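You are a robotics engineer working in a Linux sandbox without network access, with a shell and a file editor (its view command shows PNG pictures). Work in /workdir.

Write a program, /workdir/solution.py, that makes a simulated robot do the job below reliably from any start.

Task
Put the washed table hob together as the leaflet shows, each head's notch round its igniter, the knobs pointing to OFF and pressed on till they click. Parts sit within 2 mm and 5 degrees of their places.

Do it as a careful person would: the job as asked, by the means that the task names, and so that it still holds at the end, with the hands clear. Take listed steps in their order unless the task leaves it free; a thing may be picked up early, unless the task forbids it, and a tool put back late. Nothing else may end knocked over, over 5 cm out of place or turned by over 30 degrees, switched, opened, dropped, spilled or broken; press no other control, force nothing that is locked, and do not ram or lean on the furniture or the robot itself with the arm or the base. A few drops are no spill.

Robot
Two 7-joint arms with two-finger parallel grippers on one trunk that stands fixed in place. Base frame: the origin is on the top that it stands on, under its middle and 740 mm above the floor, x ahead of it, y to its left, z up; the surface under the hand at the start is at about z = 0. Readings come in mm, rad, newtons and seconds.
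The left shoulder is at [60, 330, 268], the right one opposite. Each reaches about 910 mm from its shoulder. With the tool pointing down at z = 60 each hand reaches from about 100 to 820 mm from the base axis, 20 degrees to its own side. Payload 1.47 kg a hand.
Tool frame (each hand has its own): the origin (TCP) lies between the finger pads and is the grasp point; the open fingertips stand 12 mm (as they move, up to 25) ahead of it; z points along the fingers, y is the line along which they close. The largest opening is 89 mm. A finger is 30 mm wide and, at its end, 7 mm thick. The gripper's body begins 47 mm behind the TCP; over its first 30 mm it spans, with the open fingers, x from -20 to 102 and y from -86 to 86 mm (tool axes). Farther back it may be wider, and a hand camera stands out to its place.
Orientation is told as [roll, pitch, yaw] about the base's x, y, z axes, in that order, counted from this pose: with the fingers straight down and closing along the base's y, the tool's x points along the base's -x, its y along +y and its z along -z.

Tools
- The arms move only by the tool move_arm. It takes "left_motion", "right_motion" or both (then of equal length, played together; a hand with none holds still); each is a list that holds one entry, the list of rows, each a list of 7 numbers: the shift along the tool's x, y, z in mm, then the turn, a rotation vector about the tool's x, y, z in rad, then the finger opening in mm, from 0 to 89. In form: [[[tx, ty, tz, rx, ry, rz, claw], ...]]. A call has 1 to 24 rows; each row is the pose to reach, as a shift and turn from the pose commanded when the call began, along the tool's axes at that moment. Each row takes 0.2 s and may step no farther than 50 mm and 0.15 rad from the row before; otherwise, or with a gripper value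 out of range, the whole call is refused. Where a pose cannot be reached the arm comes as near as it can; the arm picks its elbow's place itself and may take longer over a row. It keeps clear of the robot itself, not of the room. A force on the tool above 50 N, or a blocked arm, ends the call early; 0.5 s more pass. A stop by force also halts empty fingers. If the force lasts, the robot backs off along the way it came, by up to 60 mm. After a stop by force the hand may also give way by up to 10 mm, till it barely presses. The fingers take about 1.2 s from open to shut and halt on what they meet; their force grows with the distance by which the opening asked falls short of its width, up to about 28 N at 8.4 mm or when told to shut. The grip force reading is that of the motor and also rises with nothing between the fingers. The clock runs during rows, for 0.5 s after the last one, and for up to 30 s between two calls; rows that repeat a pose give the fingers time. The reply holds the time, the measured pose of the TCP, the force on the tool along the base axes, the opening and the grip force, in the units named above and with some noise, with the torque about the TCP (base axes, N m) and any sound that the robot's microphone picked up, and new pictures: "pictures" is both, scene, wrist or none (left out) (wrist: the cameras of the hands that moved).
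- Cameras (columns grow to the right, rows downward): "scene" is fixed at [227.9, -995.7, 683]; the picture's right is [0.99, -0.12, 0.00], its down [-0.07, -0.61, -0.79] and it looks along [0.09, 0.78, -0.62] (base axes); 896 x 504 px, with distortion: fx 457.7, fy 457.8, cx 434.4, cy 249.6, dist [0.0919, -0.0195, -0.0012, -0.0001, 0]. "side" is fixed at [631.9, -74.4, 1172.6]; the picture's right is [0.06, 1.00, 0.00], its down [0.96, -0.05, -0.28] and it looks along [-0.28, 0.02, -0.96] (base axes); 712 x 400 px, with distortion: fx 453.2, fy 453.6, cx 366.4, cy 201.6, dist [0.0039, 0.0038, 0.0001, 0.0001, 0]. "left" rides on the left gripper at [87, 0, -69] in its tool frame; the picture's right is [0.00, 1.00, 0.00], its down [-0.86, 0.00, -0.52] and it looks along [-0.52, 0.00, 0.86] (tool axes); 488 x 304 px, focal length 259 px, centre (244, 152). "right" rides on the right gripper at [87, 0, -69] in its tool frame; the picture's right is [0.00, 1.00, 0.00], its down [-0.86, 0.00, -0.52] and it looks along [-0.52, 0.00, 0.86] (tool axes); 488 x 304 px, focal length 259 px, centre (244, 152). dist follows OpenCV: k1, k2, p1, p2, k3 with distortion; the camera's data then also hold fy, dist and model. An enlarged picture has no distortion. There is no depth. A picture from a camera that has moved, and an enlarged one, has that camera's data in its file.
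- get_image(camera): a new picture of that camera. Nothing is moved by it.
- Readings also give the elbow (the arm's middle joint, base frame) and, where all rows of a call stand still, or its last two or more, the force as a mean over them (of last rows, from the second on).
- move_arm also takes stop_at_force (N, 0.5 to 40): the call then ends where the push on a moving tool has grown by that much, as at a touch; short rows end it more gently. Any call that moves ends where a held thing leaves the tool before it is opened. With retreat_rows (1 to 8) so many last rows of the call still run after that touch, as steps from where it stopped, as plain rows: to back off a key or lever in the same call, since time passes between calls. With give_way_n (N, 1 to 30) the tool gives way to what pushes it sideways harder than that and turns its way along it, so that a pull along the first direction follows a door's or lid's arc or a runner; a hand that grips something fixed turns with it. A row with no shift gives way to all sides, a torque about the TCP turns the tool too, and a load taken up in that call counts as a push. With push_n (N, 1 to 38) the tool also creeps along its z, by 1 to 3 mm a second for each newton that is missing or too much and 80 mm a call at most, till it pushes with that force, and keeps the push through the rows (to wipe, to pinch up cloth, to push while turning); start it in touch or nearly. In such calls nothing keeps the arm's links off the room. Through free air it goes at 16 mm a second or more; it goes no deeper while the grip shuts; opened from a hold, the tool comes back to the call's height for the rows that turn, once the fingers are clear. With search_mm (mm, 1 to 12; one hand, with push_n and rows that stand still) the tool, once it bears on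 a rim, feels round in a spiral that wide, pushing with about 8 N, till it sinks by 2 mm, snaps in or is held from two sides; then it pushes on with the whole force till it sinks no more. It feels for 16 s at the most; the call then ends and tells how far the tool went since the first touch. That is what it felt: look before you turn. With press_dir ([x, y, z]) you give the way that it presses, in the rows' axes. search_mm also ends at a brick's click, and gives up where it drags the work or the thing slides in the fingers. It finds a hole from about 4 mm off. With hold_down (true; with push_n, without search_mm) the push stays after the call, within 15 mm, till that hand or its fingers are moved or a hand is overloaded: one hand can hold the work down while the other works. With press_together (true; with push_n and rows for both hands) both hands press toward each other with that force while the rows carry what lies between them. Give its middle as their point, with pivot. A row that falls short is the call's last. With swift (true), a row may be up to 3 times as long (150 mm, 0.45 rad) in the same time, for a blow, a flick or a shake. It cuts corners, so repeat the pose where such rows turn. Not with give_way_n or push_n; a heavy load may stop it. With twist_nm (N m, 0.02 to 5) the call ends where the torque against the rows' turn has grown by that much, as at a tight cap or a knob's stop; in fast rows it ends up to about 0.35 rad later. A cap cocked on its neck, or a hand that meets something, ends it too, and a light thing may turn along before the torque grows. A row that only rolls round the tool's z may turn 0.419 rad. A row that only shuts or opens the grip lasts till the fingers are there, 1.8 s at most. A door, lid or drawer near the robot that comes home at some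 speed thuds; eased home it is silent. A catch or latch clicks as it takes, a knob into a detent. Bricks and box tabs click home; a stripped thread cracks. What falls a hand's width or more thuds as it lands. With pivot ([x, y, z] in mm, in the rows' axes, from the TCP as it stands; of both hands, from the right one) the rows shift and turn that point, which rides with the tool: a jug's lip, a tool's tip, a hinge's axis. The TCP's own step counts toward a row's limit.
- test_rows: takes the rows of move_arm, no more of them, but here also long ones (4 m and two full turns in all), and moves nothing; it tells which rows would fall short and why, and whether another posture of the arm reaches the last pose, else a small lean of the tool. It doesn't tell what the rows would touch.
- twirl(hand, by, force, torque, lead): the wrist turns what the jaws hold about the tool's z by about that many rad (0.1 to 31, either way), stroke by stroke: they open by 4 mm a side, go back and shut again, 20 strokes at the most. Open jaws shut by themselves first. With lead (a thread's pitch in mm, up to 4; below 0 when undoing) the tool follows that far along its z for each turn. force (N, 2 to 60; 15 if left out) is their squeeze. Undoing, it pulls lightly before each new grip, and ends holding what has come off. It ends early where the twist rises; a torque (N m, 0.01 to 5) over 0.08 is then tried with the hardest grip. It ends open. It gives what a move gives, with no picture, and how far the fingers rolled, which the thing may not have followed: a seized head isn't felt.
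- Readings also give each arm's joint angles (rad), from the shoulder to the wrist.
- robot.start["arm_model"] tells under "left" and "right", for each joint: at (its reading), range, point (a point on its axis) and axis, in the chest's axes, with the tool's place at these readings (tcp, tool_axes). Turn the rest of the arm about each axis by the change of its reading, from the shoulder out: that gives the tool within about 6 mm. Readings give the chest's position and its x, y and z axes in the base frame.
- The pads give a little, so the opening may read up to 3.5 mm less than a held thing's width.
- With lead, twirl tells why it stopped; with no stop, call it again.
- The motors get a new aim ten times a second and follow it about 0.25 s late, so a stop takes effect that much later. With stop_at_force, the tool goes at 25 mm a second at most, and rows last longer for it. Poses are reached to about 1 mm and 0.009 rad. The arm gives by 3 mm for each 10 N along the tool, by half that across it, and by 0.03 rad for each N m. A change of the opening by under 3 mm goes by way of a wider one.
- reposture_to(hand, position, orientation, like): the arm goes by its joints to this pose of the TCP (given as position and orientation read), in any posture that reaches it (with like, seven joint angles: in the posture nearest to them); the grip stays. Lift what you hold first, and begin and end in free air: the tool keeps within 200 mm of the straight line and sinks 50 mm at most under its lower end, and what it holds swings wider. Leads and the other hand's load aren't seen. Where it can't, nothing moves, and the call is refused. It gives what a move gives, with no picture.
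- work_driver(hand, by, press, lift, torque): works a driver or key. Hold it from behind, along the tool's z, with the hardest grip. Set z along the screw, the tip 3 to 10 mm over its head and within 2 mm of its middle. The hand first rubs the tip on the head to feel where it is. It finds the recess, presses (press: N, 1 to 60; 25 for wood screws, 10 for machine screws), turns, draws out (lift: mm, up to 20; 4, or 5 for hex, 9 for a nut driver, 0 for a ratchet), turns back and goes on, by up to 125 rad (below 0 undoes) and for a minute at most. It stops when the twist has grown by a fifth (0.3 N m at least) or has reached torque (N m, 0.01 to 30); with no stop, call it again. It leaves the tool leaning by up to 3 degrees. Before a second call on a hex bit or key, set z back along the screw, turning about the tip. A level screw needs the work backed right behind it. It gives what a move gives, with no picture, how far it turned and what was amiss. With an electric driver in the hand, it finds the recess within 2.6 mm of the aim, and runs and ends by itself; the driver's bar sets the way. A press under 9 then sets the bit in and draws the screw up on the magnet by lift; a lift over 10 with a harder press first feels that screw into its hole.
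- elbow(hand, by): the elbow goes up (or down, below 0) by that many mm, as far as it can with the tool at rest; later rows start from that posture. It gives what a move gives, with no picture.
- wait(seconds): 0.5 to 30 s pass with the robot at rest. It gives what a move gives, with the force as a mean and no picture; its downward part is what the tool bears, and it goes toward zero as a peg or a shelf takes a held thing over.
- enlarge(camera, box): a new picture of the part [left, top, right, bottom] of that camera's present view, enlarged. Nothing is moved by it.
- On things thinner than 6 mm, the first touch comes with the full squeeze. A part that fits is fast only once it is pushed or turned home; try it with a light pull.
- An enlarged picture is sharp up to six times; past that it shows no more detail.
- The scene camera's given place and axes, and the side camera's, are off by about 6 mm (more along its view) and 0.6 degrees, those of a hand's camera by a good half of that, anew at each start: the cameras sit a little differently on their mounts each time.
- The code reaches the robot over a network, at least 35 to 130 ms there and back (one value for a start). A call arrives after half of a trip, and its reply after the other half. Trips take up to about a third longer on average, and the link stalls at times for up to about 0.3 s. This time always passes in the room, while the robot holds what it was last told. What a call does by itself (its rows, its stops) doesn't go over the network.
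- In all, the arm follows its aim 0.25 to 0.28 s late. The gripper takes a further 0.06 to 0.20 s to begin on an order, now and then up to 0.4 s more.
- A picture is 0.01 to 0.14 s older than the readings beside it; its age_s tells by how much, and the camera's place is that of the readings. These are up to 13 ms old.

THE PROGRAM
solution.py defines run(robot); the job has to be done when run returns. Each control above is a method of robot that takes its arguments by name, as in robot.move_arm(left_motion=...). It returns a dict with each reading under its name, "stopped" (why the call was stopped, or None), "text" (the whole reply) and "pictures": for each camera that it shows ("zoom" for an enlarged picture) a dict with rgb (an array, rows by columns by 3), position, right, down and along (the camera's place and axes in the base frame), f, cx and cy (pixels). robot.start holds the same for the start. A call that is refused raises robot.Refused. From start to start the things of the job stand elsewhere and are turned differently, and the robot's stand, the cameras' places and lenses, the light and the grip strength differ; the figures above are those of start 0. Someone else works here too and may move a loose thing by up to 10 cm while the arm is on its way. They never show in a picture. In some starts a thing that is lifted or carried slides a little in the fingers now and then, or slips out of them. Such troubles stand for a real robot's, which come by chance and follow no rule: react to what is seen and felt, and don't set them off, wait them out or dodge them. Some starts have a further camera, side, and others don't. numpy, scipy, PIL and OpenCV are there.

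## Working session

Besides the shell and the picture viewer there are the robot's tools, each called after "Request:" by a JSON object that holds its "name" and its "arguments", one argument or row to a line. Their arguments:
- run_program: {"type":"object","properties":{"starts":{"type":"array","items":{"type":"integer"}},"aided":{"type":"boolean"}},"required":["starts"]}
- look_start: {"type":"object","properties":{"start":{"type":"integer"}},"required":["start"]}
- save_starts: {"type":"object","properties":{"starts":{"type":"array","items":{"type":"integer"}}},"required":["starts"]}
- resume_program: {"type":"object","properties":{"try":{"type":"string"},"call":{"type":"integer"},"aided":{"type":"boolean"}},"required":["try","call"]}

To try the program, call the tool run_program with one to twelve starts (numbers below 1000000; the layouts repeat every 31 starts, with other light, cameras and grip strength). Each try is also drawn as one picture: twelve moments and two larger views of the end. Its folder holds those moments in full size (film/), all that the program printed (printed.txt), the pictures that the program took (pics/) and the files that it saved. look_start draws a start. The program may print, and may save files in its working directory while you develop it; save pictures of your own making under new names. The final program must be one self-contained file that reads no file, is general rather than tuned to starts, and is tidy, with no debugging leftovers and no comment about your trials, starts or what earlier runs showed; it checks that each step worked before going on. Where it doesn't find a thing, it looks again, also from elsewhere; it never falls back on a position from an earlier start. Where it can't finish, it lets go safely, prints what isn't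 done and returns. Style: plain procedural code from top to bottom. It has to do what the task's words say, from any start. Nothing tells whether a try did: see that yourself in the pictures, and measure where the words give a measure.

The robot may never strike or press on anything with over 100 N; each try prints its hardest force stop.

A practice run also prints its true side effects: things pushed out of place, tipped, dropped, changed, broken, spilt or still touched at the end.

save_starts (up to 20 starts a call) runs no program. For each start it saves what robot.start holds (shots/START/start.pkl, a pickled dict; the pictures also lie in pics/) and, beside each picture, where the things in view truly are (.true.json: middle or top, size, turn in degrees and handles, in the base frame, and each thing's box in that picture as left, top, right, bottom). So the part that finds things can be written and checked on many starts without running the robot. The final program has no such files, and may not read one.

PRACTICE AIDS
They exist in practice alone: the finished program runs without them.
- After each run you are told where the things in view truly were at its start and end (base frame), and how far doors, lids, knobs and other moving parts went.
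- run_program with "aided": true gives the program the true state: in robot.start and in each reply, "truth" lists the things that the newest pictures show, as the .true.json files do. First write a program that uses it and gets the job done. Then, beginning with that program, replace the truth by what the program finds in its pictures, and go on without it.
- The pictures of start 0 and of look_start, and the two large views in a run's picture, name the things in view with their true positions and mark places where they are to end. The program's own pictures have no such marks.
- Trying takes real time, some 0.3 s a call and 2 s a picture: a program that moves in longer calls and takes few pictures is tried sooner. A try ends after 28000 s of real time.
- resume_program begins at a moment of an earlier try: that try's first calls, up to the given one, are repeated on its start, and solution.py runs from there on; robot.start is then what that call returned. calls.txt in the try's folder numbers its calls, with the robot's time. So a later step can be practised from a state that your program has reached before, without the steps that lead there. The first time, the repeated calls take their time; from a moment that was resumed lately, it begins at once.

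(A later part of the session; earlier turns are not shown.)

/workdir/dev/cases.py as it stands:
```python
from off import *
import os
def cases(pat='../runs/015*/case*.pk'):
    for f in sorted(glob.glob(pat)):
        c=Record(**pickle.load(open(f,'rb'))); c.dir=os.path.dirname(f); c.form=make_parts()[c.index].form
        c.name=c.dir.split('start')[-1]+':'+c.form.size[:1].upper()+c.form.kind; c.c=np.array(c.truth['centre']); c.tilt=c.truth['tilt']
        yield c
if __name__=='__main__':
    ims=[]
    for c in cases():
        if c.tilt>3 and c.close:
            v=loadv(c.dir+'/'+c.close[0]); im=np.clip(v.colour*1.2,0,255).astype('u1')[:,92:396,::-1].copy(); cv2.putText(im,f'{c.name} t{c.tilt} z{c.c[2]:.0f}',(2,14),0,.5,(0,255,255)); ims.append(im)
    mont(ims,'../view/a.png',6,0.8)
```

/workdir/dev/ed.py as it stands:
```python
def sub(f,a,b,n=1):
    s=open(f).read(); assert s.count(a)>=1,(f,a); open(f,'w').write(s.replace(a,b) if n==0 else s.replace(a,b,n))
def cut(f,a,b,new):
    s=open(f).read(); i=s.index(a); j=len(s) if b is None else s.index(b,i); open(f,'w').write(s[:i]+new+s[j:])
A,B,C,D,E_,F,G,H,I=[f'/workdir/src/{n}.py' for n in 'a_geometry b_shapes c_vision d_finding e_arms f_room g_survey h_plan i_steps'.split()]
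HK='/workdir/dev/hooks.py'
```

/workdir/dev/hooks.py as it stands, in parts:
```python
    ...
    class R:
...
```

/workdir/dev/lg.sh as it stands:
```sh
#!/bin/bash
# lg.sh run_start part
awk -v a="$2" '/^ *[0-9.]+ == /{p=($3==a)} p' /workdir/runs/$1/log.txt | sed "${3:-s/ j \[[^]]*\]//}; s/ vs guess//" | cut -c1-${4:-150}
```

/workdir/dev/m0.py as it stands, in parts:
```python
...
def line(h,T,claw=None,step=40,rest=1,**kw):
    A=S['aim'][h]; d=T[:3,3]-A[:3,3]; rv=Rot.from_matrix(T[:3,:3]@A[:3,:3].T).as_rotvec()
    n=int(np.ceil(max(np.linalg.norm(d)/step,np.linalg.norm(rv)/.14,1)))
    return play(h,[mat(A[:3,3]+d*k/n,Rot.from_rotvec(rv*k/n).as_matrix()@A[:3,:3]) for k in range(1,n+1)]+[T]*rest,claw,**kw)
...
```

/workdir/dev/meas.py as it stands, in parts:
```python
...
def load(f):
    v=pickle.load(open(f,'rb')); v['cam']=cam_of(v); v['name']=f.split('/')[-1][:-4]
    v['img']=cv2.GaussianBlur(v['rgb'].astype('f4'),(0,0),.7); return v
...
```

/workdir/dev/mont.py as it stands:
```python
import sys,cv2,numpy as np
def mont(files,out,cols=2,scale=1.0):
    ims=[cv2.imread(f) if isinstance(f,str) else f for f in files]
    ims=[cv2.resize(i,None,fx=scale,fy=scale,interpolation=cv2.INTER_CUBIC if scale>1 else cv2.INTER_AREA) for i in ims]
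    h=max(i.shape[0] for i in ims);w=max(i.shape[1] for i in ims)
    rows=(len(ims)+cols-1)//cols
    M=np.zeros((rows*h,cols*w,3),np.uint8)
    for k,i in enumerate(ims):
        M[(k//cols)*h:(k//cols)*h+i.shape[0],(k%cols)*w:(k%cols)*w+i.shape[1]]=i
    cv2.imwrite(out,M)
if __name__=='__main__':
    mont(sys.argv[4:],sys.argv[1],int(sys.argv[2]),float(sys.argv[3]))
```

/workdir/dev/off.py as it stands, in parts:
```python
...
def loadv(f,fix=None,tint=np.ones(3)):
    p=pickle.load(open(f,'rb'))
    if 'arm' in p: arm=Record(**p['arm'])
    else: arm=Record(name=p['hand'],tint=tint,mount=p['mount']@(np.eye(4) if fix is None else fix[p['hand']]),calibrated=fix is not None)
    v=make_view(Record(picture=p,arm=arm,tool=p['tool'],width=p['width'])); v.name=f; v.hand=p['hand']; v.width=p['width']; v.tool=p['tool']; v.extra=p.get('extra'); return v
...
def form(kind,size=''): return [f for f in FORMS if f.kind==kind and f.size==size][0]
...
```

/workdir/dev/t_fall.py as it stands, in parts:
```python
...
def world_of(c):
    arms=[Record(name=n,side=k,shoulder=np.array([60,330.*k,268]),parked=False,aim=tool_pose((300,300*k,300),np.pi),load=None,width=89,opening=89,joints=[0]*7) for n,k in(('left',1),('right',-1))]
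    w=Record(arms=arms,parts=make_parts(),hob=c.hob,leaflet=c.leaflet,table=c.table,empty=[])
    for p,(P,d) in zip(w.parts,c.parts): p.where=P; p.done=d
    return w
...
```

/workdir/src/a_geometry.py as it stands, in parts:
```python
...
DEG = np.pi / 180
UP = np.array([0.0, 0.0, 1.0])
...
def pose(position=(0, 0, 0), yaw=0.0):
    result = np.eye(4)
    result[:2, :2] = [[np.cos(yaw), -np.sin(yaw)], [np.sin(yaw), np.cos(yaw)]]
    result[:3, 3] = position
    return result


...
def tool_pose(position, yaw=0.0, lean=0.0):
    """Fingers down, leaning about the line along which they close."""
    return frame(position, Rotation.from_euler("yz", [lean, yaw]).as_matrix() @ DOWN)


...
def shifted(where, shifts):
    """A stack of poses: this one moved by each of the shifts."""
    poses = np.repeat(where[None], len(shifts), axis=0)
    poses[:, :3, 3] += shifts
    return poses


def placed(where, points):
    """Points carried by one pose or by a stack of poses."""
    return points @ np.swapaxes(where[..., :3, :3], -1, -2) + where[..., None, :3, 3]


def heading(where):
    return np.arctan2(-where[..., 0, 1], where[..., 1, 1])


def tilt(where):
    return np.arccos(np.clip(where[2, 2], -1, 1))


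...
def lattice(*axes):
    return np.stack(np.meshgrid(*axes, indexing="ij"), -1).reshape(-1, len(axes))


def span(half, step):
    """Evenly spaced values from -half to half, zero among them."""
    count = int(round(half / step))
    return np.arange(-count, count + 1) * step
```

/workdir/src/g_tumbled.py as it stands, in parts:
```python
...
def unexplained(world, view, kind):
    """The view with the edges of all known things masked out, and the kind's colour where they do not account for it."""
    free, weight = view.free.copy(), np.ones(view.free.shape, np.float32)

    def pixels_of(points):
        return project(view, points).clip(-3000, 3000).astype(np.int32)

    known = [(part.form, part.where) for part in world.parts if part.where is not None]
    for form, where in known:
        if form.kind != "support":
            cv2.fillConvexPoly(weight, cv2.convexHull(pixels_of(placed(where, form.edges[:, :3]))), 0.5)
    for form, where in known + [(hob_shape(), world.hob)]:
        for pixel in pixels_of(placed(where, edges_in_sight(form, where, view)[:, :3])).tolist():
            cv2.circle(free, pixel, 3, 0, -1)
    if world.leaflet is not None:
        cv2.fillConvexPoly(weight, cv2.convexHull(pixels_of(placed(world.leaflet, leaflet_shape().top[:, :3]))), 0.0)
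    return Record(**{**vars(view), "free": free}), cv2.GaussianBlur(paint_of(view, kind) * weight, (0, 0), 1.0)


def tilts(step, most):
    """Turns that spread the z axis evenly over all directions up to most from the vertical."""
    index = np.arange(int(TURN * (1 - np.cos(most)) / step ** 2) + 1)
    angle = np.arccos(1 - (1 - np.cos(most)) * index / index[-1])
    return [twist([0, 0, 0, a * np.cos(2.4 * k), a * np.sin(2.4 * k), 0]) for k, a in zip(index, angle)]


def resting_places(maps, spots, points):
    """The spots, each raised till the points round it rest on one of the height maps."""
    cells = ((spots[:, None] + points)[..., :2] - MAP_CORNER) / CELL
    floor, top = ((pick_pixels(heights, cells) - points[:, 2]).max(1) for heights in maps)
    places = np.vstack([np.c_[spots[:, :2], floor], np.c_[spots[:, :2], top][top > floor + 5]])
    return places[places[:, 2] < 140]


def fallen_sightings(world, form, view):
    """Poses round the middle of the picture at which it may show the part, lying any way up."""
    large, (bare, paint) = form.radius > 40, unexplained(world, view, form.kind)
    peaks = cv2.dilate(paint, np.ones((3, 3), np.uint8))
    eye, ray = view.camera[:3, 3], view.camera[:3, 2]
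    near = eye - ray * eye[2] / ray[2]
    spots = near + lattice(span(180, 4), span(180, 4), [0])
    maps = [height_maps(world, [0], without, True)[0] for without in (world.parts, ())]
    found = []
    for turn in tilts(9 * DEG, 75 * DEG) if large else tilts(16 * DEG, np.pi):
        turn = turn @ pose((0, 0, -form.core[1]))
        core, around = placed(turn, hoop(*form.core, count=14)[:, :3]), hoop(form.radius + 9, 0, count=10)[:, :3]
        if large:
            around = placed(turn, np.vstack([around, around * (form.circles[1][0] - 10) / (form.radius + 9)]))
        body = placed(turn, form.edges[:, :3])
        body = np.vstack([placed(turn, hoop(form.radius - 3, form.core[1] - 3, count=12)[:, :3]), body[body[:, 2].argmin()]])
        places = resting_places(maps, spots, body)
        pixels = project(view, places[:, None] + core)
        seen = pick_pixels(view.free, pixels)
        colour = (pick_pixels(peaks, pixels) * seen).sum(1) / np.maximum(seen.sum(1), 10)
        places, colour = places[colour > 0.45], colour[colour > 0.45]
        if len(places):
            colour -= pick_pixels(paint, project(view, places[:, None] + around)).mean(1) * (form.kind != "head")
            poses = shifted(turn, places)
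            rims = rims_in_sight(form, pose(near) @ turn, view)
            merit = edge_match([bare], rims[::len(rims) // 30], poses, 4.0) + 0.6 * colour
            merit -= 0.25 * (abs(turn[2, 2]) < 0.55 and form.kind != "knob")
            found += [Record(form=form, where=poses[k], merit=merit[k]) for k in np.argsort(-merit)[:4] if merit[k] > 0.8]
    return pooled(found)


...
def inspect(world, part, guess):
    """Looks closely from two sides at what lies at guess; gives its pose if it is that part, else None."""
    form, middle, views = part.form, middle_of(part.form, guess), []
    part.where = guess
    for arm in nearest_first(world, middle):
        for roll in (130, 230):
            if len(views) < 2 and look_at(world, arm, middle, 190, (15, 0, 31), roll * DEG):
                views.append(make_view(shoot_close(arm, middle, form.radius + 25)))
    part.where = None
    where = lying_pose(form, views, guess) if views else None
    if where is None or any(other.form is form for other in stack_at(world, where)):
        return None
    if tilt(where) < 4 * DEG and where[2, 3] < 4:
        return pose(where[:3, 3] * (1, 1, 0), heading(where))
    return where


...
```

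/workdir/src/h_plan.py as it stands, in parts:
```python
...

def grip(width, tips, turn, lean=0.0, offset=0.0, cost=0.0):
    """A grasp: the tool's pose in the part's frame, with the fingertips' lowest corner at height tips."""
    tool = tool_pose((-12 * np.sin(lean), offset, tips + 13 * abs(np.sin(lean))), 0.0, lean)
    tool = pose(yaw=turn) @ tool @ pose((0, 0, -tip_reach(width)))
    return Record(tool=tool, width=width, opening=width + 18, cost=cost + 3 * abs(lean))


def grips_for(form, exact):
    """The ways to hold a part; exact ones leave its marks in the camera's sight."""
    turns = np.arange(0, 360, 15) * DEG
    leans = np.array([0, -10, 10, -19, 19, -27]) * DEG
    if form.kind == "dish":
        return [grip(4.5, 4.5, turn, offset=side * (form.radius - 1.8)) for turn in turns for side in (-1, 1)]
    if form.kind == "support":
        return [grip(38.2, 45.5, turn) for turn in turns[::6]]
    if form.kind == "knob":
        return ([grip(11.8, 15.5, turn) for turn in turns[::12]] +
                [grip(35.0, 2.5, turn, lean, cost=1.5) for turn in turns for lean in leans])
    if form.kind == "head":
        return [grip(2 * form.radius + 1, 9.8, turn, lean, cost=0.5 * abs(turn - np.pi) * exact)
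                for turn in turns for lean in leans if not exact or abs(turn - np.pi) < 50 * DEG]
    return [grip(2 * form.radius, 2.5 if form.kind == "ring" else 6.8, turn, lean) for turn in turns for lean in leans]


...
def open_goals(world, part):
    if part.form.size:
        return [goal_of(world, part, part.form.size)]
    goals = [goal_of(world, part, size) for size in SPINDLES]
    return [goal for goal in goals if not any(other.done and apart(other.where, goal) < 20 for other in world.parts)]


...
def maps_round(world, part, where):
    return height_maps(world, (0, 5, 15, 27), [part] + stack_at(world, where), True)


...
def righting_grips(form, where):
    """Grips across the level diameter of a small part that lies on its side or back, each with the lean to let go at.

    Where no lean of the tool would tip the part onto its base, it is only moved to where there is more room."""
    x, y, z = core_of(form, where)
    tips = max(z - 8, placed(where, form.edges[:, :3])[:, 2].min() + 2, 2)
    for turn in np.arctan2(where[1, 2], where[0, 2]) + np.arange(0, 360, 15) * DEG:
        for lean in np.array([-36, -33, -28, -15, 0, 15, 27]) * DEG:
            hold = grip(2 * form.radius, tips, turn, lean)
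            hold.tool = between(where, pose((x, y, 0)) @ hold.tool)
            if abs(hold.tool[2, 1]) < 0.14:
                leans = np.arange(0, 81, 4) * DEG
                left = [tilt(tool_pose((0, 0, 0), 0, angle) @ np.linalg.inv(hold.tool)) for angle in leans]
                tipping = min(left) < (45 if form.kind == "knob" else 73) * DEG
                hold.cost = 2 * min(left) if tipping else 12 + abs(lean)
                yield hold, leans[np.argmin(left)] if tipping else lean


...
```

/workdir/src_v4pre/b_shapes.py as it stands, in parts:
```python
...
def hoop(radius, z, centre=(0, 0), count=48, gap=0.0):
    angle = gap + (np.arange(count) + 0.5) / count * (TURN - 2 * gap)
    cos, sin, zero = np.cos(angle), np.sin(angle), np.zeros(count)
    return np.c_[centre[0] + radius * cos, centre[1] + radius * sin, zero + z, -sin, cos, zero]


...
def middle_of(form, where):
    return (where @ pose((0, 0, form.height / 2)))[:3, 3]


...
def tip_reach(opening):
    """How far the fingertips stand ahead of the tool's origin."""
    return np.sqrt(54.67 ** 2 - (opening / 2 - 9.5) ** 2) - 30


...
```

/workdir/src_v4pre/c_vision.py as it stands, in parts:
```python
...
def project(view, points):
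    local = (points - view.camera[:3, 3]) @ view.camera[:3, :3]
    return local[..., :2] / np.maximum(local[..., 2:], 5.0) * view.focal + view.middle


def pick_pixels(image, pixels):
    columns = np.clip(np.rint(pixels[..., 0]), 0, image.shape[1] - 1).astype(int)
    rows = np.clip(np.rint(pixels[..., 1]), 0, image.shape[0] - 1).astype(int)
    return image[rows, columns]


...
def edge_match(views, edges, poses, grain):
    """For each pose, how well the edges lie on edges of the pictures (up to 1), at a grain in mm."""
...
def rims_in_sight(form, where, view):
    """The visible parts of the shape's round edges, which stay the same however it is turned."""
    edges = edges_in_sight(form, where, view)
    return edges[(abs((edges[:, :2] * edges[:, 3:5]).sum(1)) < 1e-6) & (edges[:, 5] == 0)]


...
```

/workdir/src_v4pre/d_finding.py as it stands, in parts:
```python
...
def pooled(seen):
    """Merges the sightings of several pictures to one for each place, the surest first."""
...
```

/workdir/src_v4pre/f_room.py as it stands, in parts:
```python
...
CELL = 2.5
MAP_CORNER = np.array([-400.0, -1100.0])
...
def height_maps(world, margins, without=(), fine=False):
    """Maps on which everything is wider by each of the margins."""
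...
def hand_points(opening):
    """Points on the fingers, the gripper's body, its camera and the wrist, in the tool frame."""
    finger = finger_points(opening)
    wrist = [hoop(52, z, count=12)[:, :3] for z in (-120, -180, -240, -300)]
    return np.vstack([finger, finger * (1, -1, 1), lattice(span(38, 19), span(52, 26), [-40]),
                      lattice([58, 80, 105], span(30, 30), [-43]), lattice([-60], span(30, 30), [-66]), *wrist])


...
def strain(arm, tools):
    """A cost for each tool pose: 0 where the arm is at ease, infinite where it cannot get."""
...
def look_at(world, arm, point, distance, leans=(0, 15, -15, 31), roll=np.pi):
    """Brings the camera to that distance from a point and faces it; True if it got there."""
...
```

```bash
cd /workdir; grep -A12 'DROPPED Lhead' runs/017_start2/log.txt | cut -c1-230; echo; grep -A12 'DROPPED Ssupport' runs/017_start11/log.txt | cut -c1-230; cat dev/pk.py dev/t_fall.py
```

```text
 288.8   DROPPED Lhead
 326.7    fallen 1.19(424.8,-24.8,88.7 tilt85 az6) 1.17(423.5,-145.3,88.6 tilt85 az-132) 1.12(400.9,-173.2,91.5 tilt97 az46)
 326.7    fallen 1.21(267.0,-188.8,80.2 tilt56 az-180) 1.19(362.6,-2.3,76.0 tilt46 az108) 1.19(410.3,-101.6,79.2 tilt54 az128)
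 326.7    fallen 1.22(365.0,-27.2,100.6 tilt156 az-153) 1.20(414.4,-31.1,88.7 tilt85 az6) 1.14(402.7,-67.8,88.3 tilt83 az-47)
 326.7    fallen 1.25(361.1,-3.2,76.0 tilt46 az108) 1.15(374.0,-216.9,93.4 tilt144 az-174) 1.12(263.8,-233.3,77.3 tilt49 az160)
 358.1    inspect s056.pkl (361.1,-3.2,76.0 tilt46 az108) -> None q0.50
 382.3    inspect s058.pkl (267.0,-188.8,80.2 tilt56 az-180) -> None q0.25
 392.5    inspect s060.pkl (414.4,-31.1,88.7 tilt85 az6) -> None q0.41
 409.6    fallen 1.07(275.4,-20.0,94.1 tilt140 az-4) 1.06(369.4,-22.3,95.4 tilt127 az9) 1.04(243.6,-12.5,80.2 tilt56 az-180)
 409.6    fallen 1.01(283.4,-207.5,92.3 tilt150 az16) 0.98(570.2,-299.1,26.4 tilt84 az91) 0.94(415.2,-215.2,102.8 tilt127 az9)
 409.6    fallen
 436.6    inspect s065.pkl (275.4,-20.0,94.1 tilt140 az-4) -> None q0.34
 447.3    inspect s067.pkl (369.4,-22.3,95.4 tilt127 az9) -> None q0.45

1327.5   DROPPED Ssupport
1364.4    fallen 1.07(433.5,366.6,41.1 tilt44 az91) 0.89(452.4,280.0,108.2 tilt52 az151)
1364.4    fallen 0.92(439.8,421.2,21.2 tilt21 az88) 0.89(296.9,219.8,110.4 tilt22 az-135) 0.80(432.4,356.1,44.2 tilt40 az103)
1364.4    fallen 1.27(439.0,364.5,45.6 tilt51 az98)
1364.4    fallen 1.29(437.6,365.8,42.1 tilt40 az103)
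1364.4    inspect s156.pkl (437.6,365.8,42.1 tilt40 az103) -> None q0.87
1419.8    fallen
1419.8    fallen 1.37(438.0,363.3,44.4 tilt47 az111)
1419.8    fallen
1419.8    inspect s159.pkl (438.0,363.3,44.4 tilt47 az111) -> None q0.87
1455.0    fallen
1455.0    fallen
1455.0    fallen
import sys,pickle,cv2,os
sys.path.insert(0,'/workdir/dev')
from mont import mont
ims=[]
for f in sys.argv[4:]:
    im=pickle.load(open(f,'rb'))['rgb'][:,:,::-1].copy(); cv2.putText(im,os.path.basename(f)[:-4],(2,12),0,.45,(0,255,0)); ims.append(im)
mont(ims,sys.argv[1],int(sys.argv[2]),float(sys.argv[3]))
from cases import *
def world_of(c):
    arms=[Record(name=n,side=k,shoulder=np.array([60,330.*k,268]),parked=False,aim=tool_pose((300,300*k,300),np.pi),load=None,width=89,opening=89,joints=[0]*7) for n,k in(('left',1),('right',-1))]
    w=Record(arms=arms,parts=make_parts(),hob=c.hob,leaflet=c.leaflet,table=c.table,empty=[])
    for p,(P,d) in zip(w.parts,c.parts): p.where=P; p.done=d
    return w
if __name__=='__main__':
  for c in cases():
    if (c.tilt>3 or c.c[2]>60) and c.name!="11:Lcap" and c.shots and (len(sys.argv)<2 or c.name in sys.argv):
        w=world_of(c); v=loadv(c.dir+'/'+c.shots[0]); t=time.time(); G=fallen_guesses(w,c.form,v,c.c+(c.near-c.c)*min(1,60/np.linalg.norm(c.near-c.c)))
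        d=[np.linalg.norm((middle_of(c.form,P)-c.c)[:2]) for m,P in G]; ok=[i for i,x in enumerate(d) if x<14]
        print(c.name,c.tilt,f'{time.time()-t:.1f}s off{np.linalg.norm((c.near-c.c)[:2]):.0f}','rank',ok[:1],*[f'[{G[i][0]:.2f} d{d[i]:.0f} dz{middle_of(c.form,G[i][1])[2]-c.c[2]:.0f} t{tilt(G[i][1])/DEG:.0f}]' for i in sorted(set([0]+ok[:2])) if G],'false',[f'{m:.2f}' for (m,P),x in zip(G,d) if x>35][:1],flush=True)
```

```bash
cd /workdir; grep -E 'survey|DROPPED knob|look_for' runs/017_start19/log.txt | tail -4 | cut -c1-200;  grep survey runs/017_start19/log.txt | cut -c1-200; grep -A6 'DROPPED knob' runs/017_start19/log.txt | tail -7 | cut -c1-200; cd dev; python3 pk.py ../view/a.png 3 1 ../runs/017_start2/s05[1-4].pkl $(ls ../runs/017_start19/s*.pkl | tail -2)
```

```text
1391.8   DROPPED knob
1411.8   look_for True near [246. 136.  97.] (274.3,251.6,-0.0 tilt0 az0)
1478.8   DROPPED knob
1513.4   look_for True near [358. 101. 135.] (464.9,125.5,-0.0 tilt0 az0)
  99.2 survey True hob (333.0,50.1,0.0 y-90.0 t0.0) leaflet (688.0,-24.0,0.0 y0.0 t0.0) Ldish(227,490) Sdish(290,-239) Lhead(169,-253) Shead(626,281) Lring(114,231) Sring(174,-337) Lcap(338,-400) Scap
1478.8   DROPPED knob
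1513.4    inspect s172.pkl (465.0,125.9,0.0 tilt0 az92) -> (464.9,125.5,-0.0 tilt0 az0) q0.74
1513.4   look_for True near [358. 101. 135.] (464.9,125.5,-0.0 tilt0 az0)
1513.4  plan None
1513.4  plan None
1513.4  plan None
1513.4  plan None
```

View /workdir/view/a.png

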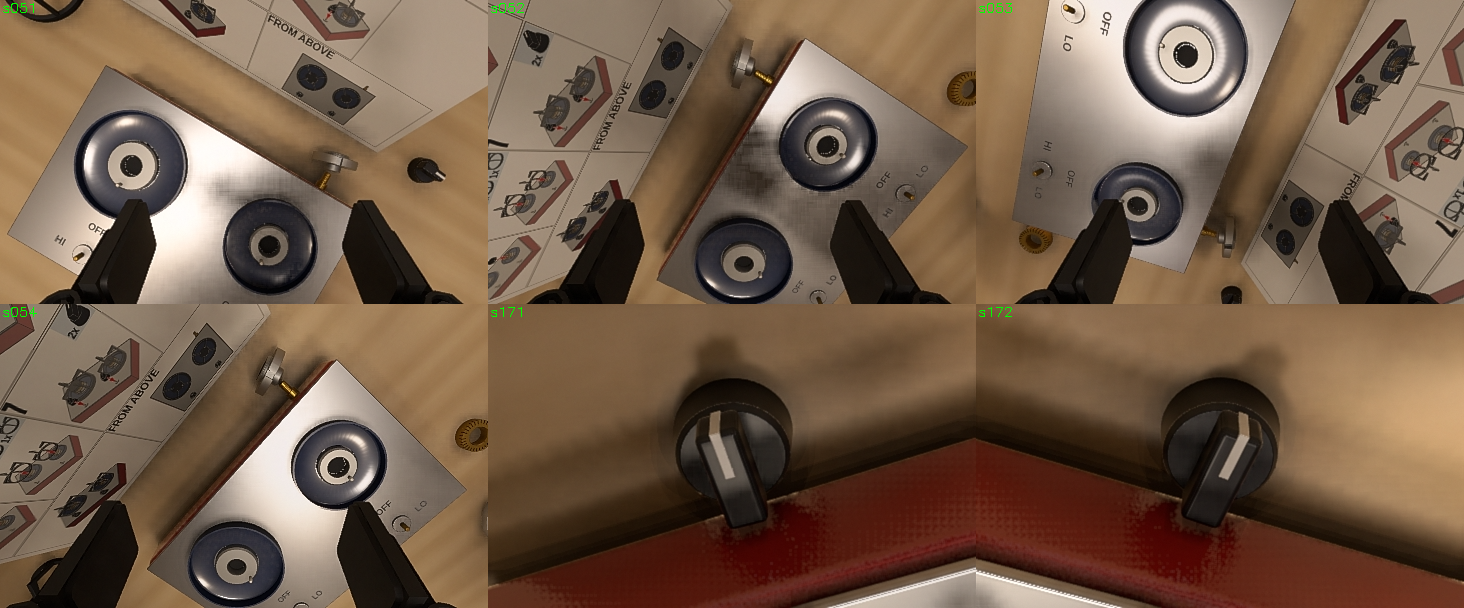

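```bash
cd /workdir/dev; cat > t_state.py <<'EOF'
from t_fall import *
import re
def world_from(run,upto):
    """rebuild the world as it was when part number upto was being worked on"""
    L=open(run+'/log.txt').read(); s=re.search(r'survey True hob \(([^ ]+) y([-\d.]+).*?leaflet \(([^ ]+) y([-\d.]+) t[\d.]+\) (.*)',L)
    P=lambda a,y:pose([float(x) for x in a.split(',')],float(y)*DEG)
    c=Record(hob=P(s[1],s[2]),leaflet=P(s[3],s[4]),table=None,parts=[])
    w=world_of(c); xy=re.findall(r'\(([-\d]+),([-\d]+)\)',s[5])
    for p,(x,y) in zip(w.parts,xy): p.where=pose((float(x),float(y),0))
    ys=[p.where[1,3] for p in w.parts]; w.table=(min(ys),max(ys))
    for p in w.parts[:upto]: p.where=open_goals(w,p)[-1]; p.done=True
    w.parts[upto].where=None
    return w,w.parts[upto]
if __name__=='__main__':
    w,p=world_from('../runs/017_start19',11); p.where=pose((464.9,125.5,0),-3*DEG)
    maps=maps_round(w,p,p.where); R=[]
    for h in grips_for(p.form,False):
        T=p.where@h.tool; pts=hand_points(h.opening); P=placed(T,pts); d=pick_pixels(maps[0],(P[:,:2]-MAP_CORNER)/CELL)-P[:,2]
        R.append((d.max(),round(heading(T)/DEG),round(180-tilt(T)/DEG),h.width,pts[d.argmax()].round(),P[d.argmax()].round(),[round(float(strain(a,T)),1) for a in w.arms]))
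    for r in sorted(R,key=lambda r:r[0])[:10]: print(r)
    w,p=world_from('../runs/017_start2',2)
    for f in range(51,55):
        print([f'{o.weight:.2f} {o.where[:3,3].round()} t{tilt(o.where)/DEG:.0f}' for o in fallen_sightings(w,p.form,loadv(f'../runs/017_start2/s0{f}.pkl'))[:3]])
EOF
sed -i 's/.mean(1) \* (form.kind != "head")/.mean(1) * (0.5 if form.kind == "head" else 1)/' ../src/g_tumbled.py; python3 t_state.py
```

```text
(np.float64(37.351313394408855), -3, 0, 11.8, array([ 15., -26.,  15.]), array([449., 100.,  25.]), [0.7, 0.5])
(np.float64(37.351313394408855), 177, 0, 11.8, array([-15.,  26.,  15.]), array([449., 100.,  25.]), [0.0, 0.1])
(np.float64(45.127969438487014), 177, 19, 35.0, array([-60., -30., -66.]), array([384., 160.,  72.]), [0.0, 0.1])
(np.float64(46.03268942279739), 162, 27, 35.0, array([-12.,  26.,  22.]), array([442., 105.,  16.]), [0.0, 0.1])
(np.float64(46.03268942279739), 177, 27, 35.0, array([-12.,  26.,  22.]), array([448., 100.,  16.]), [0.0, 0.5])
(np.float64(46.03268942279739), -168, 27, 35.0, array([-12., -26.,  22.]), array([444., 148.,  16.]), [0.0, 1.0])
(np.float64(48.89444469783887), 177, 10, 35.0, array([-15.,  38.,  13.]), array([448.,  89.,  13.]), [0.0, 0.1])
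(np.float64(49.19179462743549), -3, 19, 35.0, array([ 12., -26.,  22.]), array([448., 100.,  13.]), [0.8, 0.6])
(np.float64(49.19179462743549), 12, 19, 35.0, array([12., 26., 22.]), array([445., 148.,  13.]), [0.7, 0.8])
(np.float64(49.19179462743549), 162, 19, 35.0, array([-12.,  26.,  22.]), array([442., 105.,  13.]), [0.0, 0.1])
['1.06 [425. -25.  89.] t85', '1.05 [ 593. -288.   24.] t75', '1.01 [ 401. -173.   92.] t97']
['1.14 [363.  -2.  76.] t46', '1.08 [ 410. -102.   79.] t54', '1.07 [ 267. -189.   80.] t56']
['1.07 [365. -27. 101.] t156', '1.04 [433.  -6.  89.] t88', '1.04 [433. -50.  90.] t92']
['1.11 [361.  -3.  76.] t46', '1.08 [ 371. -198.  100.] t162', '1.01 [378.  63.  75.] t142']
```

```bash
cd /workdir/dev; python3 - <<'EOF'
import json,glob
for t in json.load(open('/workdir/shots/0/pics/000_scene.true.json'))['things']:
    if 'body' in t['name']: print(t)
from t_state import *
w,p=world_from('../runs/017_start2',2); ims=[]
for f in range(51,55):
    v=loadv(f'../runs/017_start2/s0{f}.pkl'); bare,paint=unexplained(w,v,'head'); c=project(v,np.array([480,-230,28.])).astype(int)
    M=np.float32([[4,0,120-4*c[0]],[0,4,120-4*c[1]]])
    ims+=[cv2.warpAffine(np.clip(v.colour,0,255).astype('u1')[:,:,::-1],M,(240,240),flags=cv2.INTER_CUBIC),cv2.warpAffine(np.dstack([paint*255,paint*255,255-bare.free*255.]).astype('u1'),M,(240,240))]
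mont(ims,'../view/a.png',4,1)
EOF
```

```text
{'name': 'table hob body', 'centre': [277.0, -73.0, 40.0], 'size': [350.0, 252.0, 80.0], 'yaw': -2.0, 'tilt': 0, 'foot_top_z': [0.0, 80.0], 'box': [332, 186, 491, 266]}
```

View /workdir/view/a.png

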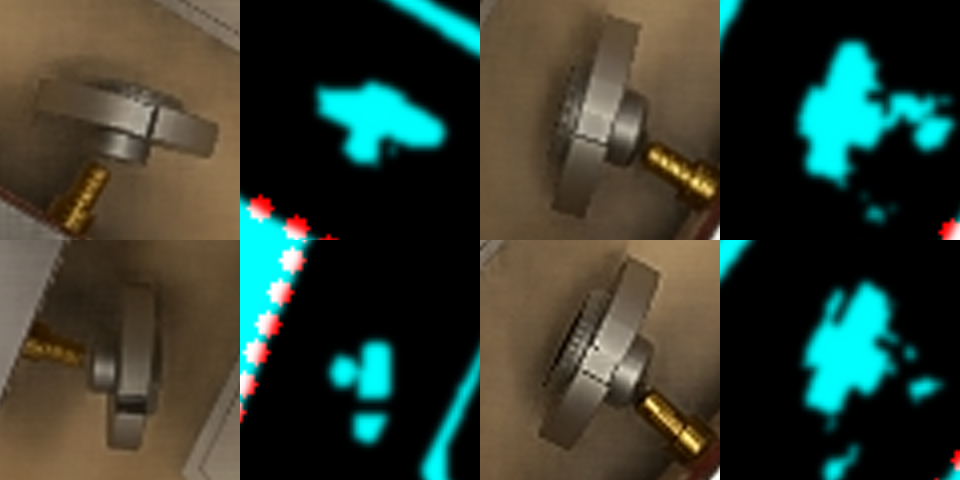

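```bash
cd /workdir; python3 - <<'EOF'
exec(open('/workdir/dev/ed.py').read())
T='/workdir/src/g_tumbled.py'
sub(T,'.mean(1) * (0.5 if form.kind == "head" else 1)','.mean(1)')
sub(T,'''    for form, where in known:
        if form.kind != "support":
            cv2.fillConvexPoly(weight, cv2.convexHull(pixels_of(placed(where, form.edges[:, :3]))), 0.5)
''','''    for form, where in known:
        if form.kind != "support":
            cv2.fillConvexPoly(weight, cv2.convexHull(pixels_of(placed(where, form.edges[:, :3]))), 0.5)
''')
sub(T,'''            if len(views) < 2 and look_at(world, arm, middle, 190, (15, 0, 31), roll * DEG):
''','''            if len(views) < 2 and any(look_at(world, arm, middle, distance, (15, 0, 31), roll * DEG) for distance in (190, 240)):
''')
sub(H,'''def grip(width, tips, turn, lean=0.0, offset=0.0, cost=0.0):
    """A grasp: the tool's pose in the part's frame, with the fingertips' lowest corner at height tips."""
    tool = tool_pose((-12 * np.sin(lean), offset, tips + 13 * abs(np.sin(lean))), 0.0, lean)
    tool = pose(yaw=turn) @ tool @ pose((0, 0, -tip_reach(width)))
    return Record(tool=tool, width=width, opening=width + 18, cost=cost + 3 * abs(lean))
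''','''def grip(width, tips, turn, lean=0.0, shift=0.0, offset=0.0, cost=0.0):
    """A grasp: the tool's pose in the part's frame, with the fingertips' lowest corner at height tips.

    The fingers are off the part's middle by shift along their width and by offset along their closing line."""
    tool = tool_pose((shift - 12 * np.sin(lean), offset, tips + 13 * abs(np.sin(lean))), 0.0, lean)
    tool = pose(yaw=turn) @ tool @ pose((0, 0, -tip_reach(width)))
    return Record(tool=tool, width=width, opening=width + 18, cost=cost + 3 * abs(lean) + 0.3 * abs(shift))
''')
sub(H,'''        return ([grip(11.8, 15.5, turn) for turn in turns[::12]] +
                [grip(35.0, 2.5, turn, lean, cost=1.5) for turn in turns for lean in leans])
''','''        shifts = (0,) if exact else (0, -7, 7)
        return ([grip(11.8, 15.5, turn, 0.0, shift) for turn in turns[::12] for shift in shifts] +
                [grip(35.0, 2.5, turn, lean, shift, cost=1.5) for turn in turns for lean in leans for shift in shifts])
''')
sub(H,'''        for lean in np.array([-36, -33, -28, -15, 0, 15, 27]) * DEG:
            hold = grip(2 * form.radius, tips, turn, lean)
''','''        for lean, shift in lattice(np.array([-36, -33, -28, -15, 0, 15, 27]) * DEG, [0, -7, 7] if form.kind == "knob" else [0]):
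            hold = grip(2 * form.radius, tips, turn, lean, shift)
''')
sub(H,"hold.cost = 2 * min(left) if tipping else 12 + abs(lean)","hold.cost = 0.3 * abs(shift) + (2 * min(left) if tipping else 12 + abs(lean))")
EOF
cd dev; cat > t_fall3.py <<'EOF'
from t_state import *
def show(name,w,F,shots,c):
    t=time.time(); S=pooled([o for f in shots for o in fallen_sightings(w,F,loadv(f))])
    d=[np.linalg.norm((middle_of(F,o.where)-c)[:2]) for o in S]; ok=[i for i,x in enumerate(d) if x<15]
    print(name,f'{time.time()-t:.0f}s rank',ok[:1],*[f'[{S[i].weight:.2f} d{d[i]:.0f} dz{middle_of(F,S[i].where)[2]-c[2]:.0f} t{tilt(S[i].where)/DEG:.0f}]' for i in ok[:1]],'false',[f'{o.weight:.2f}z{middle_of(F,o.where)[2]:.0f}' for o,x in zip(S,d) if x>=15][:3],flush=True)
w,p=world_from('../runs/017_start2',2); show('edge head',w,p.form,[f'../runs/017_start2/s0{f}.pkl' for f in range(51,55)],np.array([480,-230,28.]))
for c in cases():
    if (c.tilt>3 or c.c[2]>60) and c.shots and (len(sys.argv)<2 or any(a in c.name for a in sys.argv[1:])): show(f'{c.name} t{c.tilt} z{c.c[2]:.0f}',world_of(c),c.form,[c.dir+'/'+f for f in c.shots],c.c)
EOF
python3 t_fall3.py; python3 t_state.py | head -4
```

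```text
edge head 23s rank [] false ['1.02z84', '0.95z88', '0.94z27']
0:Ldish t32 z38 10s rank [0] [1.45 d1 dz3 t32] false []
0:Lhead t0 z74 20s rank [0] [1.14 d3 dz-1 t0] false ['0.95z120', '0.81z88']
0:Lcap t0 z70 16s rank [0] [1.28 d3 dz3 t13] false ['1.05z73', '0.96z116', '0.87z28']
0:Ssupport t19 z46 20s rank [0] [1.30 d4 dz4 t15] false ['0.89z58']
0:knob t125 z13 18s rank [0] [1.49 d5 dz3 t153] false ['1.48z81', '1.47z18', '1.45z15']
11:Lhead t180 z12 19s rank [] false ['1.13z86', '1.10z101', '0.93z89']
11:Sring t0 z68 12s rank [0] [1.61 d3 dz14 t134] false []
11:Lcap t180 z8 17s rank [] false ['0.81z62', '0.80z88']
11:Lsupport t31 z59 17s rank [0] [1.29 d2 dz2 t33] false []
11:Ssupport t45 z62 24s rank [0] [1.23 d2 dz-1 t44] false ['0.94z121', '0.89z105']
11:knob t125 z13 22s rank [] false ['1.47z16', '1.43z15', '1.41z78']
14:knob t92 z17 17s rank [0] [1.48 d15 dz3 t144] false ['1.28z20', '1.26z70', '1.19z79']
14:knob t0 z76 12s rank [0] [1.64 d4 dz1 t162] false ['1.34z16', '1.32z23', '1.25z23']
19:Lcap t0 z85 14s rank [0] [1.43 d7 dz-16 t0] false ['1.21z26', '1.10z67', '0.88z74']
19:Scap t180 z8 14s rank [0] [1.67 d5 dz4 t29] false ['1.16z30', '1.15z23', '1.12z18']
19:Lsupport t39 z65 15s rank [] false []
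19:Ssupport t63 z65 25s rank [] false ['1.30z110', '0.97z69', '0.95z98']
19:knob t0 z76 22s rank [0] [1.59 d2 dz6 t150] false ['1.26z82', '1.20z112', '1.20z77']
19:knob t125 z13 22s rank [0] [1.49 d6 dz5 t137] false ['1.43z107', '1.37z69', '1.21z125']
2:Ldish t33 z39 17s rank [0] [1.43 d3 dz2 t32] false []
2:Lhead t0 z74 18s rank [0] [0.95 d4 dz2 t20] false ['0.85z87']
2:Lring t180 z6 12s rank [0] [1.56 d3 dz4 t9] false []
2:knob t125 z13 13s rank [0] [1.47 d6 dz3 t147] false ['1.14z77', '1.07z20', '1.06z16']
24:Lhead t15 z76 17s rank [0] [1.38 d4 dz-3 t0] false ['1.20z22', '0.93z90', '0.88z90']
9:knob t125 z13 14s rank [0] [1.48 d10 dz9 t33] false ['1.36z20', '1.33z19', '1.32z81']
(np.float64(-15.648686605591145), 177, 0, 11.8, array([-12.,  15.,  24.]), array([459., 111.,  16.]), [0.0, 0.1])
(np.float64(-4.676405969218585), 177, 10, 35.0, array([12., 26., 22.]), array([481.,  98.,   5.]), [0.0, 0.1])
(np.float64(-4.6690015111355905), 177, 19, 35.0, array([12., 26., 22.]), array([479.,  98.,   5.]), [0.0, 0.1])
(np.float64(-4.6690015111355905), -168, 19, 35.0, array([12., 26., 22.]), array([486., 103.,   5.]), [0.0, 0.4])
```

```bash
cd /workdir; python3 - <<'EOF'
exec(open('/workdir/dev/ed.py').read())
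T='/workdir/src/g_tumbled.py'
sub(T,'''    spots = near + lattice(span(180, 4), span(180, 4), [0])
''','''    spots = near + lattice(span(260, 4), span(260, 4), [0])
    spots = spots[pick_pixels(view.free, project(view, spots + 20 * UP)) > 0]
''')
EOF
cd dev; python3 - <<'EOF'
from t_state import *
w,p=world_from('../runs/017_start2',2); F=p.form
for f in range(51,55):
    view=loadv(f'../runs/017_start2/s0{f}.pkl'); bare,paint=unexplained(w,view,'head'); peaks=cv2.dilate(paint,np.ones((3,3),'u1')); R=[]
    maps=[height_maps(w,[0],wo,True)[0] for wo in (w.parts,())]
    for turn in tilts(16*DEG,np.pi):
        turn=turn@pose((0,0,-F.core[1])); core,around=placed(turn,hoop(*F.core,count=14)[:,:3]),hoop(F.radius+9,0,count=10)[:,:3]
        body=placed(turn,F.edges[:,:3]); body=np.vstack([placed(turn,hoop(F.radius-3,F.core[1]-3,count=12)[:,:3]),body[body[:,2].argmin()]])
        pl=resting_places(maps,np.array([480,-230,0.])+lattice(span(12,4),span(12,4),[0]),body)
        col=pick_pixels(peaks,project(view,pl[:,None]+core)).mean(1); ar=pick_pixels(paint,project(view,pl[:,None]+around)).mean(1)
        rims=rims_in_sight(F,pose((480,-230,0))@turn,view); e=edge_match([bare],rims[::len(rims)//30],shifted(turn,pl),4.0); m=e+.6*(col-ar); k=m.argmax()
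        R.append((m[k].round(2),e[k].round(2),col[k].round(2),ar[k].round(2),pl[k].round(),round(tilt(turn)/DEG)))
    print(*sorted(R,key=lambda r:-r[0])[:2])
EOF
```

```text
(np.float64(0.71), np.float64(0.31), np.float32(0.79), np.float32(0.14), array([ 484., -230.,   28.]), 85) (np.float64(0.69), np.float64(0.36), np.float32(0.67), np.float32(0.13), array([ 484., -226.,   28.]), 76)
(np.float64(0.78), np.float64(0.33), np.float32(0.75), np.float32(0.0), array([ 484., -230.,   28.]), 85) (np.float64(0.75), np.float64(0.37), np.float32(0.63), np.float32(0.0), array([ 484., -226.,   28.]), 100)
(np.float64(0.68), np.float64(0.33), np.float32(0.59), np.float32(0.01), array([ 488., -230.,   28.]), 97) (np.float64(0.63), np.float64(0.33), np.float32(0.51), np.float32(0.01), array([ 488., -238.,   28.]), 91)
(np.float64(0.77), np.float64(0.33), np.float32(0.73), np.float32(0.0), array([ 476., -222.,   28.]), 85) (np.float64(0.77), np.float64(0.32), np.float32(0.74), np.float32(0.0), array([ 472., -218.,   28.]), 94)
```

```bash
cd /workdir; dev/lg.sh 017_start11 Scap | cut -c1-200; dev/lg.sh 017_start19 Lhead | cut -c1-200;  dev/lg.sh 017_start19 Lcap | cut -c1-200
```

```text
 967.9 == Scap (315.2,540.5,0.0 y0.0 t0.0)
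 967.9  plan left seat cost0.1 w45 (315.2,540.5,29.9 y-150.0 t0.0) roll170-> (440.8,260.2,117.9 y160.0 t0.0) roll170
 972.3   standing s118.pkl q0.93 (316.1,541.0,0.0 y0.0 t0.0) [0.9 0.6 0.0 |-0.0 0.0 0.0]
 981.2   pick True w 44.6
 984.5   DROPPED Scap
 994.7    inspect s121.pkl (407.7,373.3,-0.0 tilt0 az-99) -> (407.9,375.1,15.0 tilt179 az114) q0.91
 994.7   look_for True near [439. 261. 116.] (407.9,375.1,15.0 tilt179 az114)
 994.7  plan left tip cost20.5 w45 (406.6,377.9,29.1 y-65.5 t15.0) roll276-> (305.0,420.0,31.7 y-69.8 t15.0) roll256
1000.6   lying check s122.pkl True
1009.5   pick True w 44.8
1052.2    fallen 1.59(309.7,418.1,21.2 tilt156 az-153) 1.18(124.2,349.0,40.2 tilt135 az29) 1.14(412.6,343.9,80.2 tilt115 az106)
1052.2    fallen 1.64(309.0,421.5,7.1 tilt33 az-102) 0.98(454.1,519.7,25.7 tilt129 az-76) 0.98(479.0,420.6,22.9 tilt92 az-59)
1052.2    fallen 1.62(303.1,418.3,1.5 tilt9 az48) 1.20(394.4,311.2,87.7 tilt128 az146) 1.10(268.8,335.2,14.8 tilt55 az-95)
1052.2    fallen 1.61(305.6,416.8,13.2 tilt180 az89) 1.10(397.1,353.9,19.3 tilt72 az-87) 1.10(418.7,459.4,33.7 tilt107 az171)
1094.6    inspect s128.pkl (309.0,421.5,7.1 tilt33 az-102) -> (305.4,417.4,15.8 tilt178 az105) q0.86
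1094.6   look_for True near [305. 417.  20.] (305.4,417.4,15.8 tilt178 az105)
1094.6  plan left tip cost2.8 w45 (308.6,423.4,30.2 y-120.3 t36.0) roll205-> (305.0,420.0,51.6 y110.2 t80.0) roll47
1100.8   lying check s129.pkl True
1109.8   pick True w 44.9
1157.7    fallen 1.18(317.9,340.2,19.3 tilt72 az-87) 1.15(229.9,324.2,19.3 tilt72 az-87) 1.11(473.5,373.5,72.6 tilt42 az-82)
1157.7    fallen 1.41(322.0,397.1,12.0 tilt46 az108) 1.08(478.0,508.5,13.6 tilt51 az75) 1.03(462.0,484.5,51.3 tilt51 az75)
1157.7    fallen 1.53(319.8,404.2,8.6 tilt37 az-50) 1.13(294.5,306.3,74.4 tilt47 az-115) 1.11(264.0,320.0,81.3 tilt125 az94)
1157.7    fallen 1.13(294.9,335.4,77.9 tilt72 az-87) 1.12(321.1,410.4,16.7 tilt61 az-75) 1.09(499.4,478.1,63.7 tilt124 az179)
1194.8    inspect s135.pkl (319.8,404.2,8.6 tilt37 az-50) -> (318.9,409.1,22.2 tilt90 az-72) q0.84
1194.8   look_for True near [311. 407.  51.] (318.9,409.1,22.2 tilt90 az-72)
1194.8  plan left tip cost1.5 w45 (321.8,400.0,37.4 y108.0 t0.0) roll93-> (305.0,420.0,51.6 y110.2 t80.0) roll47
1202.2   lying check s136.pkl True
1211.2   pick True w 44.6
1230.2    inspect s139.pkl (307.9,420.2,-0.0 tilt0 az9) -> (307.8,420.3,-0.0 tilt0 az0) q0.83
1230.2   look_for True near [312. 407.  39.] (307.8,420.3,-0.0 tilt0 az0)
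1230.2  plan left seat cost0.1 w45 (307.8,420.3,29.9 y-152.0 t0.0) roll188-> (440.8,260.2,117.9 y175.0 t0.0) roll185
1235.3   standing s140.pkl q0.84 (308.2,420.6,0.0 y-2.0 t0.0) [0.4 0.3 0.0 |-0.0 0.0 -0.0]
1244.0   pick True w 44.9
1246.9   held s141.pkl q0.97 w 44.9 slide(tool) [0.2 0.6 -0.0 |-0.2 -0.9 -0.0]
1251.9   lowered short 0.3 xy err [ 0.4 -0.7] F [-0.2  0.   1. ] w 44.9
1255.3   seated s142.pkl q0.91 (440.8,259.3,88.0 y-35.0 t0.0) [0.5 -0.8 0.0 |-0.0 0.0 -0.0]
1258.1   seated s143.pkl q0.94 (265.7,229.4,88.0 y26.1 t0.0) [0.4 0.1 0.0 |0.0 0.0 0.0]
1258.1   check_others []
 271.0 == Lhead (169.0,-252.7,-0.0 y52.9 t0.0)
 278.8  plan right seat cost2.7 w56 (171.4,-250.8,34.3 y-142.1 t19.0) roll182-> (360.1,135.9,97.3 y-15.0 t19.0) roll279
 285.6   standing s053.pkl q0.78 (167.8,-253.1,0.0 y53.3 t0.0) [-1.0 0.7 0.0 |0.0 0.0 0.5]
 295.7   pick True w 56.1
 299.1   DROPPED Lhead
 347.5    fallen 1.26(135.3,39.9,5.8 tilt29 az-155) 1.17(381.0,153.4,79.8 tilt56 az43) 1.11(436.7,96.8,95.4 tilt124 az179)
 347.5    fallen 1.50(122.9,32.8,29.9 tilt151 az154) 1.29(402.2,89.5,78.8 tilt53 az-10) 1.16(234.3,7.3,88.0 tilt82 az38)
 347.5    fallen 1.38(362.3,-81.4,79.5 tilt55 az-95) 1.31(118.4,41.8,1.9 tilt16 az-37) 1.30(256.8,135.6,80.2 tilt56 az-180)
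 347.5    fallen 1.35(130.0,41.0,1.4 tilt13 az-175) 1.19(360.3,130.7,102.3 tilt150 az16) 1.19(317.5,68.5,92.9 tilt103 az66)
 396.1    inspect s059.pkl (122.9,32.8,29.9 tilt151 az154) -> (117.5,37.1,23.4 tilt179 az-80) q0.91
 396.1   look_for True near [285.  43.  90.] (117.5,37.1,23.4 tilt179 az-80)
 396.1  plan left tip cost5.6 w55 (120.8,41.6,27.1 y-125.1 t36.0) roll284-> (235.0,385.0,51.6 y107.4 t80.0) roll37
 403.5   lying check s060.pkl True
 407.6   pick False w 72.9
 440.4    fallen 1.54(116.0,34.7,27.2 tilt164 az37) 1.28(276.2,-29.3,78.8 tilt53 az-10) 1.15(308.0,-9.1,95.4 tilt128 az146)
 440.4    fallen 1.52(122.0,36.7,26.7 tilt167 az174) 0.99(228.0,-33.0,93.8 tilt107 az171) 0.97(19.2,23.4,86.4 tilt84 az91)
 440.4    fallen 1.49(121.9,32.2,27.7 tilt160 az122) 1.21(291.1,80.6,79.8 tilt56 az43) 1.05(256.7,182.0,78.1 tilt51 az75)
 440.4    fallen 1.43(114.0,37.7,27.2 tilt164 az37) 1.31(274.2,149.8,78.8 tilt53 az-10) 1.24(288.5,8.8,75.6 tilt45 az-30)
 483.0    inspect s066.pkl (116.0,34.7,27.2 tilt164 az37) -> (117.6,37.0,23.7 tilt179 az-57) q0.89
 483.0   look_for True near [117.  37.  23.] (117.6,37.0,23.7 tilt179 az-57)
 494.0  plan right tip cost7.9 w55 (119.7,40.9,27.2 y-117.1 t28.0) roll166-> (445.0,-385.0,51.6 y-98.1 t80.0) roll302
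 504.1   lying check s067.pkl True
 512.7   pick True w 55.7
 536.1    inspect s070.pkl (439.1,-405.7,-0.0 tilt0 az-21) -> (438.1,-405.8,-0.0 tilt0 az0) q0.85
 536.1   look_for True near [ 444. -380.   50.] (438.1,-405.8,-0.0 tilt0 az0)
 536.1  plan right seat cost0.8 w56 (438.1,-405.8,31.2 y-176.8 t0.0) roll194-> (363.0,135.1,94.2 y0.0 t0.0) roll303
 540.9   standing s071.pkl q0.84 (438.1,-405.6,-0.0 y3.1 t0.0) [0.0 0.2 -0.0 |0.0 -0.0 -0.0]
 550.0   pick True w 55.9
 558.2   held s072.pkl q0.82 w 55.9 slide(tool) [-0.3 0.5 0.0 |-0.2 0.0 -0.4]
 563.4   lowered short -0.0 xy err [0.1 0.5] F [ 0.3 -0.3  0.2] w 55.9
 566.9   seated s073.pkl q0.88 (362.7,135.5,63.0 y179.5 t0.0) [0.3 -0.4 0.0 |0.0 0.0 -0.5]
 572.1   seated s074.pkl q0.82 (364.1,-42.2,62.0 y23.3 t0.0) [-0.0 0.0 -0.0 |-0.0 0.0 3.8]
 572.1   check_others ['Sdish']
 855.6 == Lcap (337.7,-399.9,0.0 y-0.0 t0.0)
 863.5  plan right seat cost0.4 w56 (337.7,-399.9,28.3 y150.0 t0.0) roll164-> (363.0,135.1,116.3 y-135.0 t0.0) roll168
 868.1   standing s104.pkl q0.86 (336.2,-399.4,-0.0 y-0.7 t0.0) [-1.5 0.4 -0.0 |-0.0 0.0 -0.7]
 876.5   pick True w 55.7
 880.6   DROPPED Lcap
 889.1    inspect s107.pkl (310.5,-161.0,-0.0 tilt0 az-82) -> (309.4,-159.6,-0.0 tilt0 az0) q0.93
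 889.1   look_for True near [319. -87. 106.] (309.4,-159.6,-0.0 tilt0 az0)
 889.1  plan right seat cost2.0 w56 (309.5,-162.7,31.4 y-88.5 t19.0) roll253-> (362.2,132.1,119.4 y-105.0 t19.0) roll201
 892.3   standing s108.pkl q0.95 (309.3,-159.5,-0.0 y0.9 t0.0) [-0.1 0.2 -0.0 |-0.0 -0.0 -0.6]
 900.9   pick True w 55.9
 904.6   held s109.pkl q0.93 w 55.9 slide(tool) [0.3 1.1 0.1 |-0.1 -0.1 -0.0]
 909.4   lowered short 0.4 xy err [0.5 0.6] F [ 0.8 -0.2 -0.4] w 55.9
 912.9   seated s110.pkl q0.77 (362.0,136.1,90.1 y-13.6 t13.9) [-1.3 0.7 2.1 |-6.6 12.2 0.7]
 912.9  plan right seat cost0.0 w56 (368.6,137.8,117.6 y-120.1 t13.9) roll187-> (363.0,135.1,116.3 y-120.0 t0.0) roll183
 915.6   lying check s111.pkl True
 926.9   pick False w 73.8
 976.4    fallen 1.13(356.8,130.1,91.4 tilt9 az48) 0.92(425.2,316.7,8.9 tilt30 az-17)
 976.4    fallen 1.17(404.4,257.0,24.5 tilt46 az108) 0.98(404.5,158.2,81.6 tilt56 az43) 0.96(343.7,280.8,16.8 tilt48 az23)
 976.4    fallen 1.20(375.2,34.5,81.3 tilt55 az-95) 0.99(346.1,131.6,80.6 tilt34 az35) 0.97(195.0,29.5,30.2 tilt127 az9)
 976.4    fallen 1.00(376.9,37.5,81.3 tilt55 az-95) 0.84(204.3,45.7,19.9 tilt56 az-180)
1016.4    inspect s117.pkl (375.2,34.5,81.3 tilt55 az-95) -> None q0.23
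1025.8    inspect s119.pkl (404.4,257.0,24.5 tilt46 az108) -> None q0.21
1036.0    inspect s121.pkl (356.8,130.1,91.4 tilt9 az48) -> (363.3,133.8,87.9 tilt1 az104) q0.76
1036.0   look_for True near [362. 136.  90.] (363.3,133.8,87.9 tilt1 az104)
1036.0  plan left seat cost0.1 w56 (363.1,134.5,116.2 y163.9 t1.4) roll196-> (363.0,135.1,116.3 y165.0 t0.0) roll198
1042.6   seated s122.pkl q0.96 (363.1,133.6,87.9 y-1.1 t0.4) [-0.2 -0.2 -0.0 |1.2 0.7 -0.0]
1058.4   seated s123.pkl q0.84 (363.6,-41.6,82.0 y-30.0 t0.0) [-0.0 -0.3 0.0 |-0.0 0.0 0.0]
1058.4   check_others []
```

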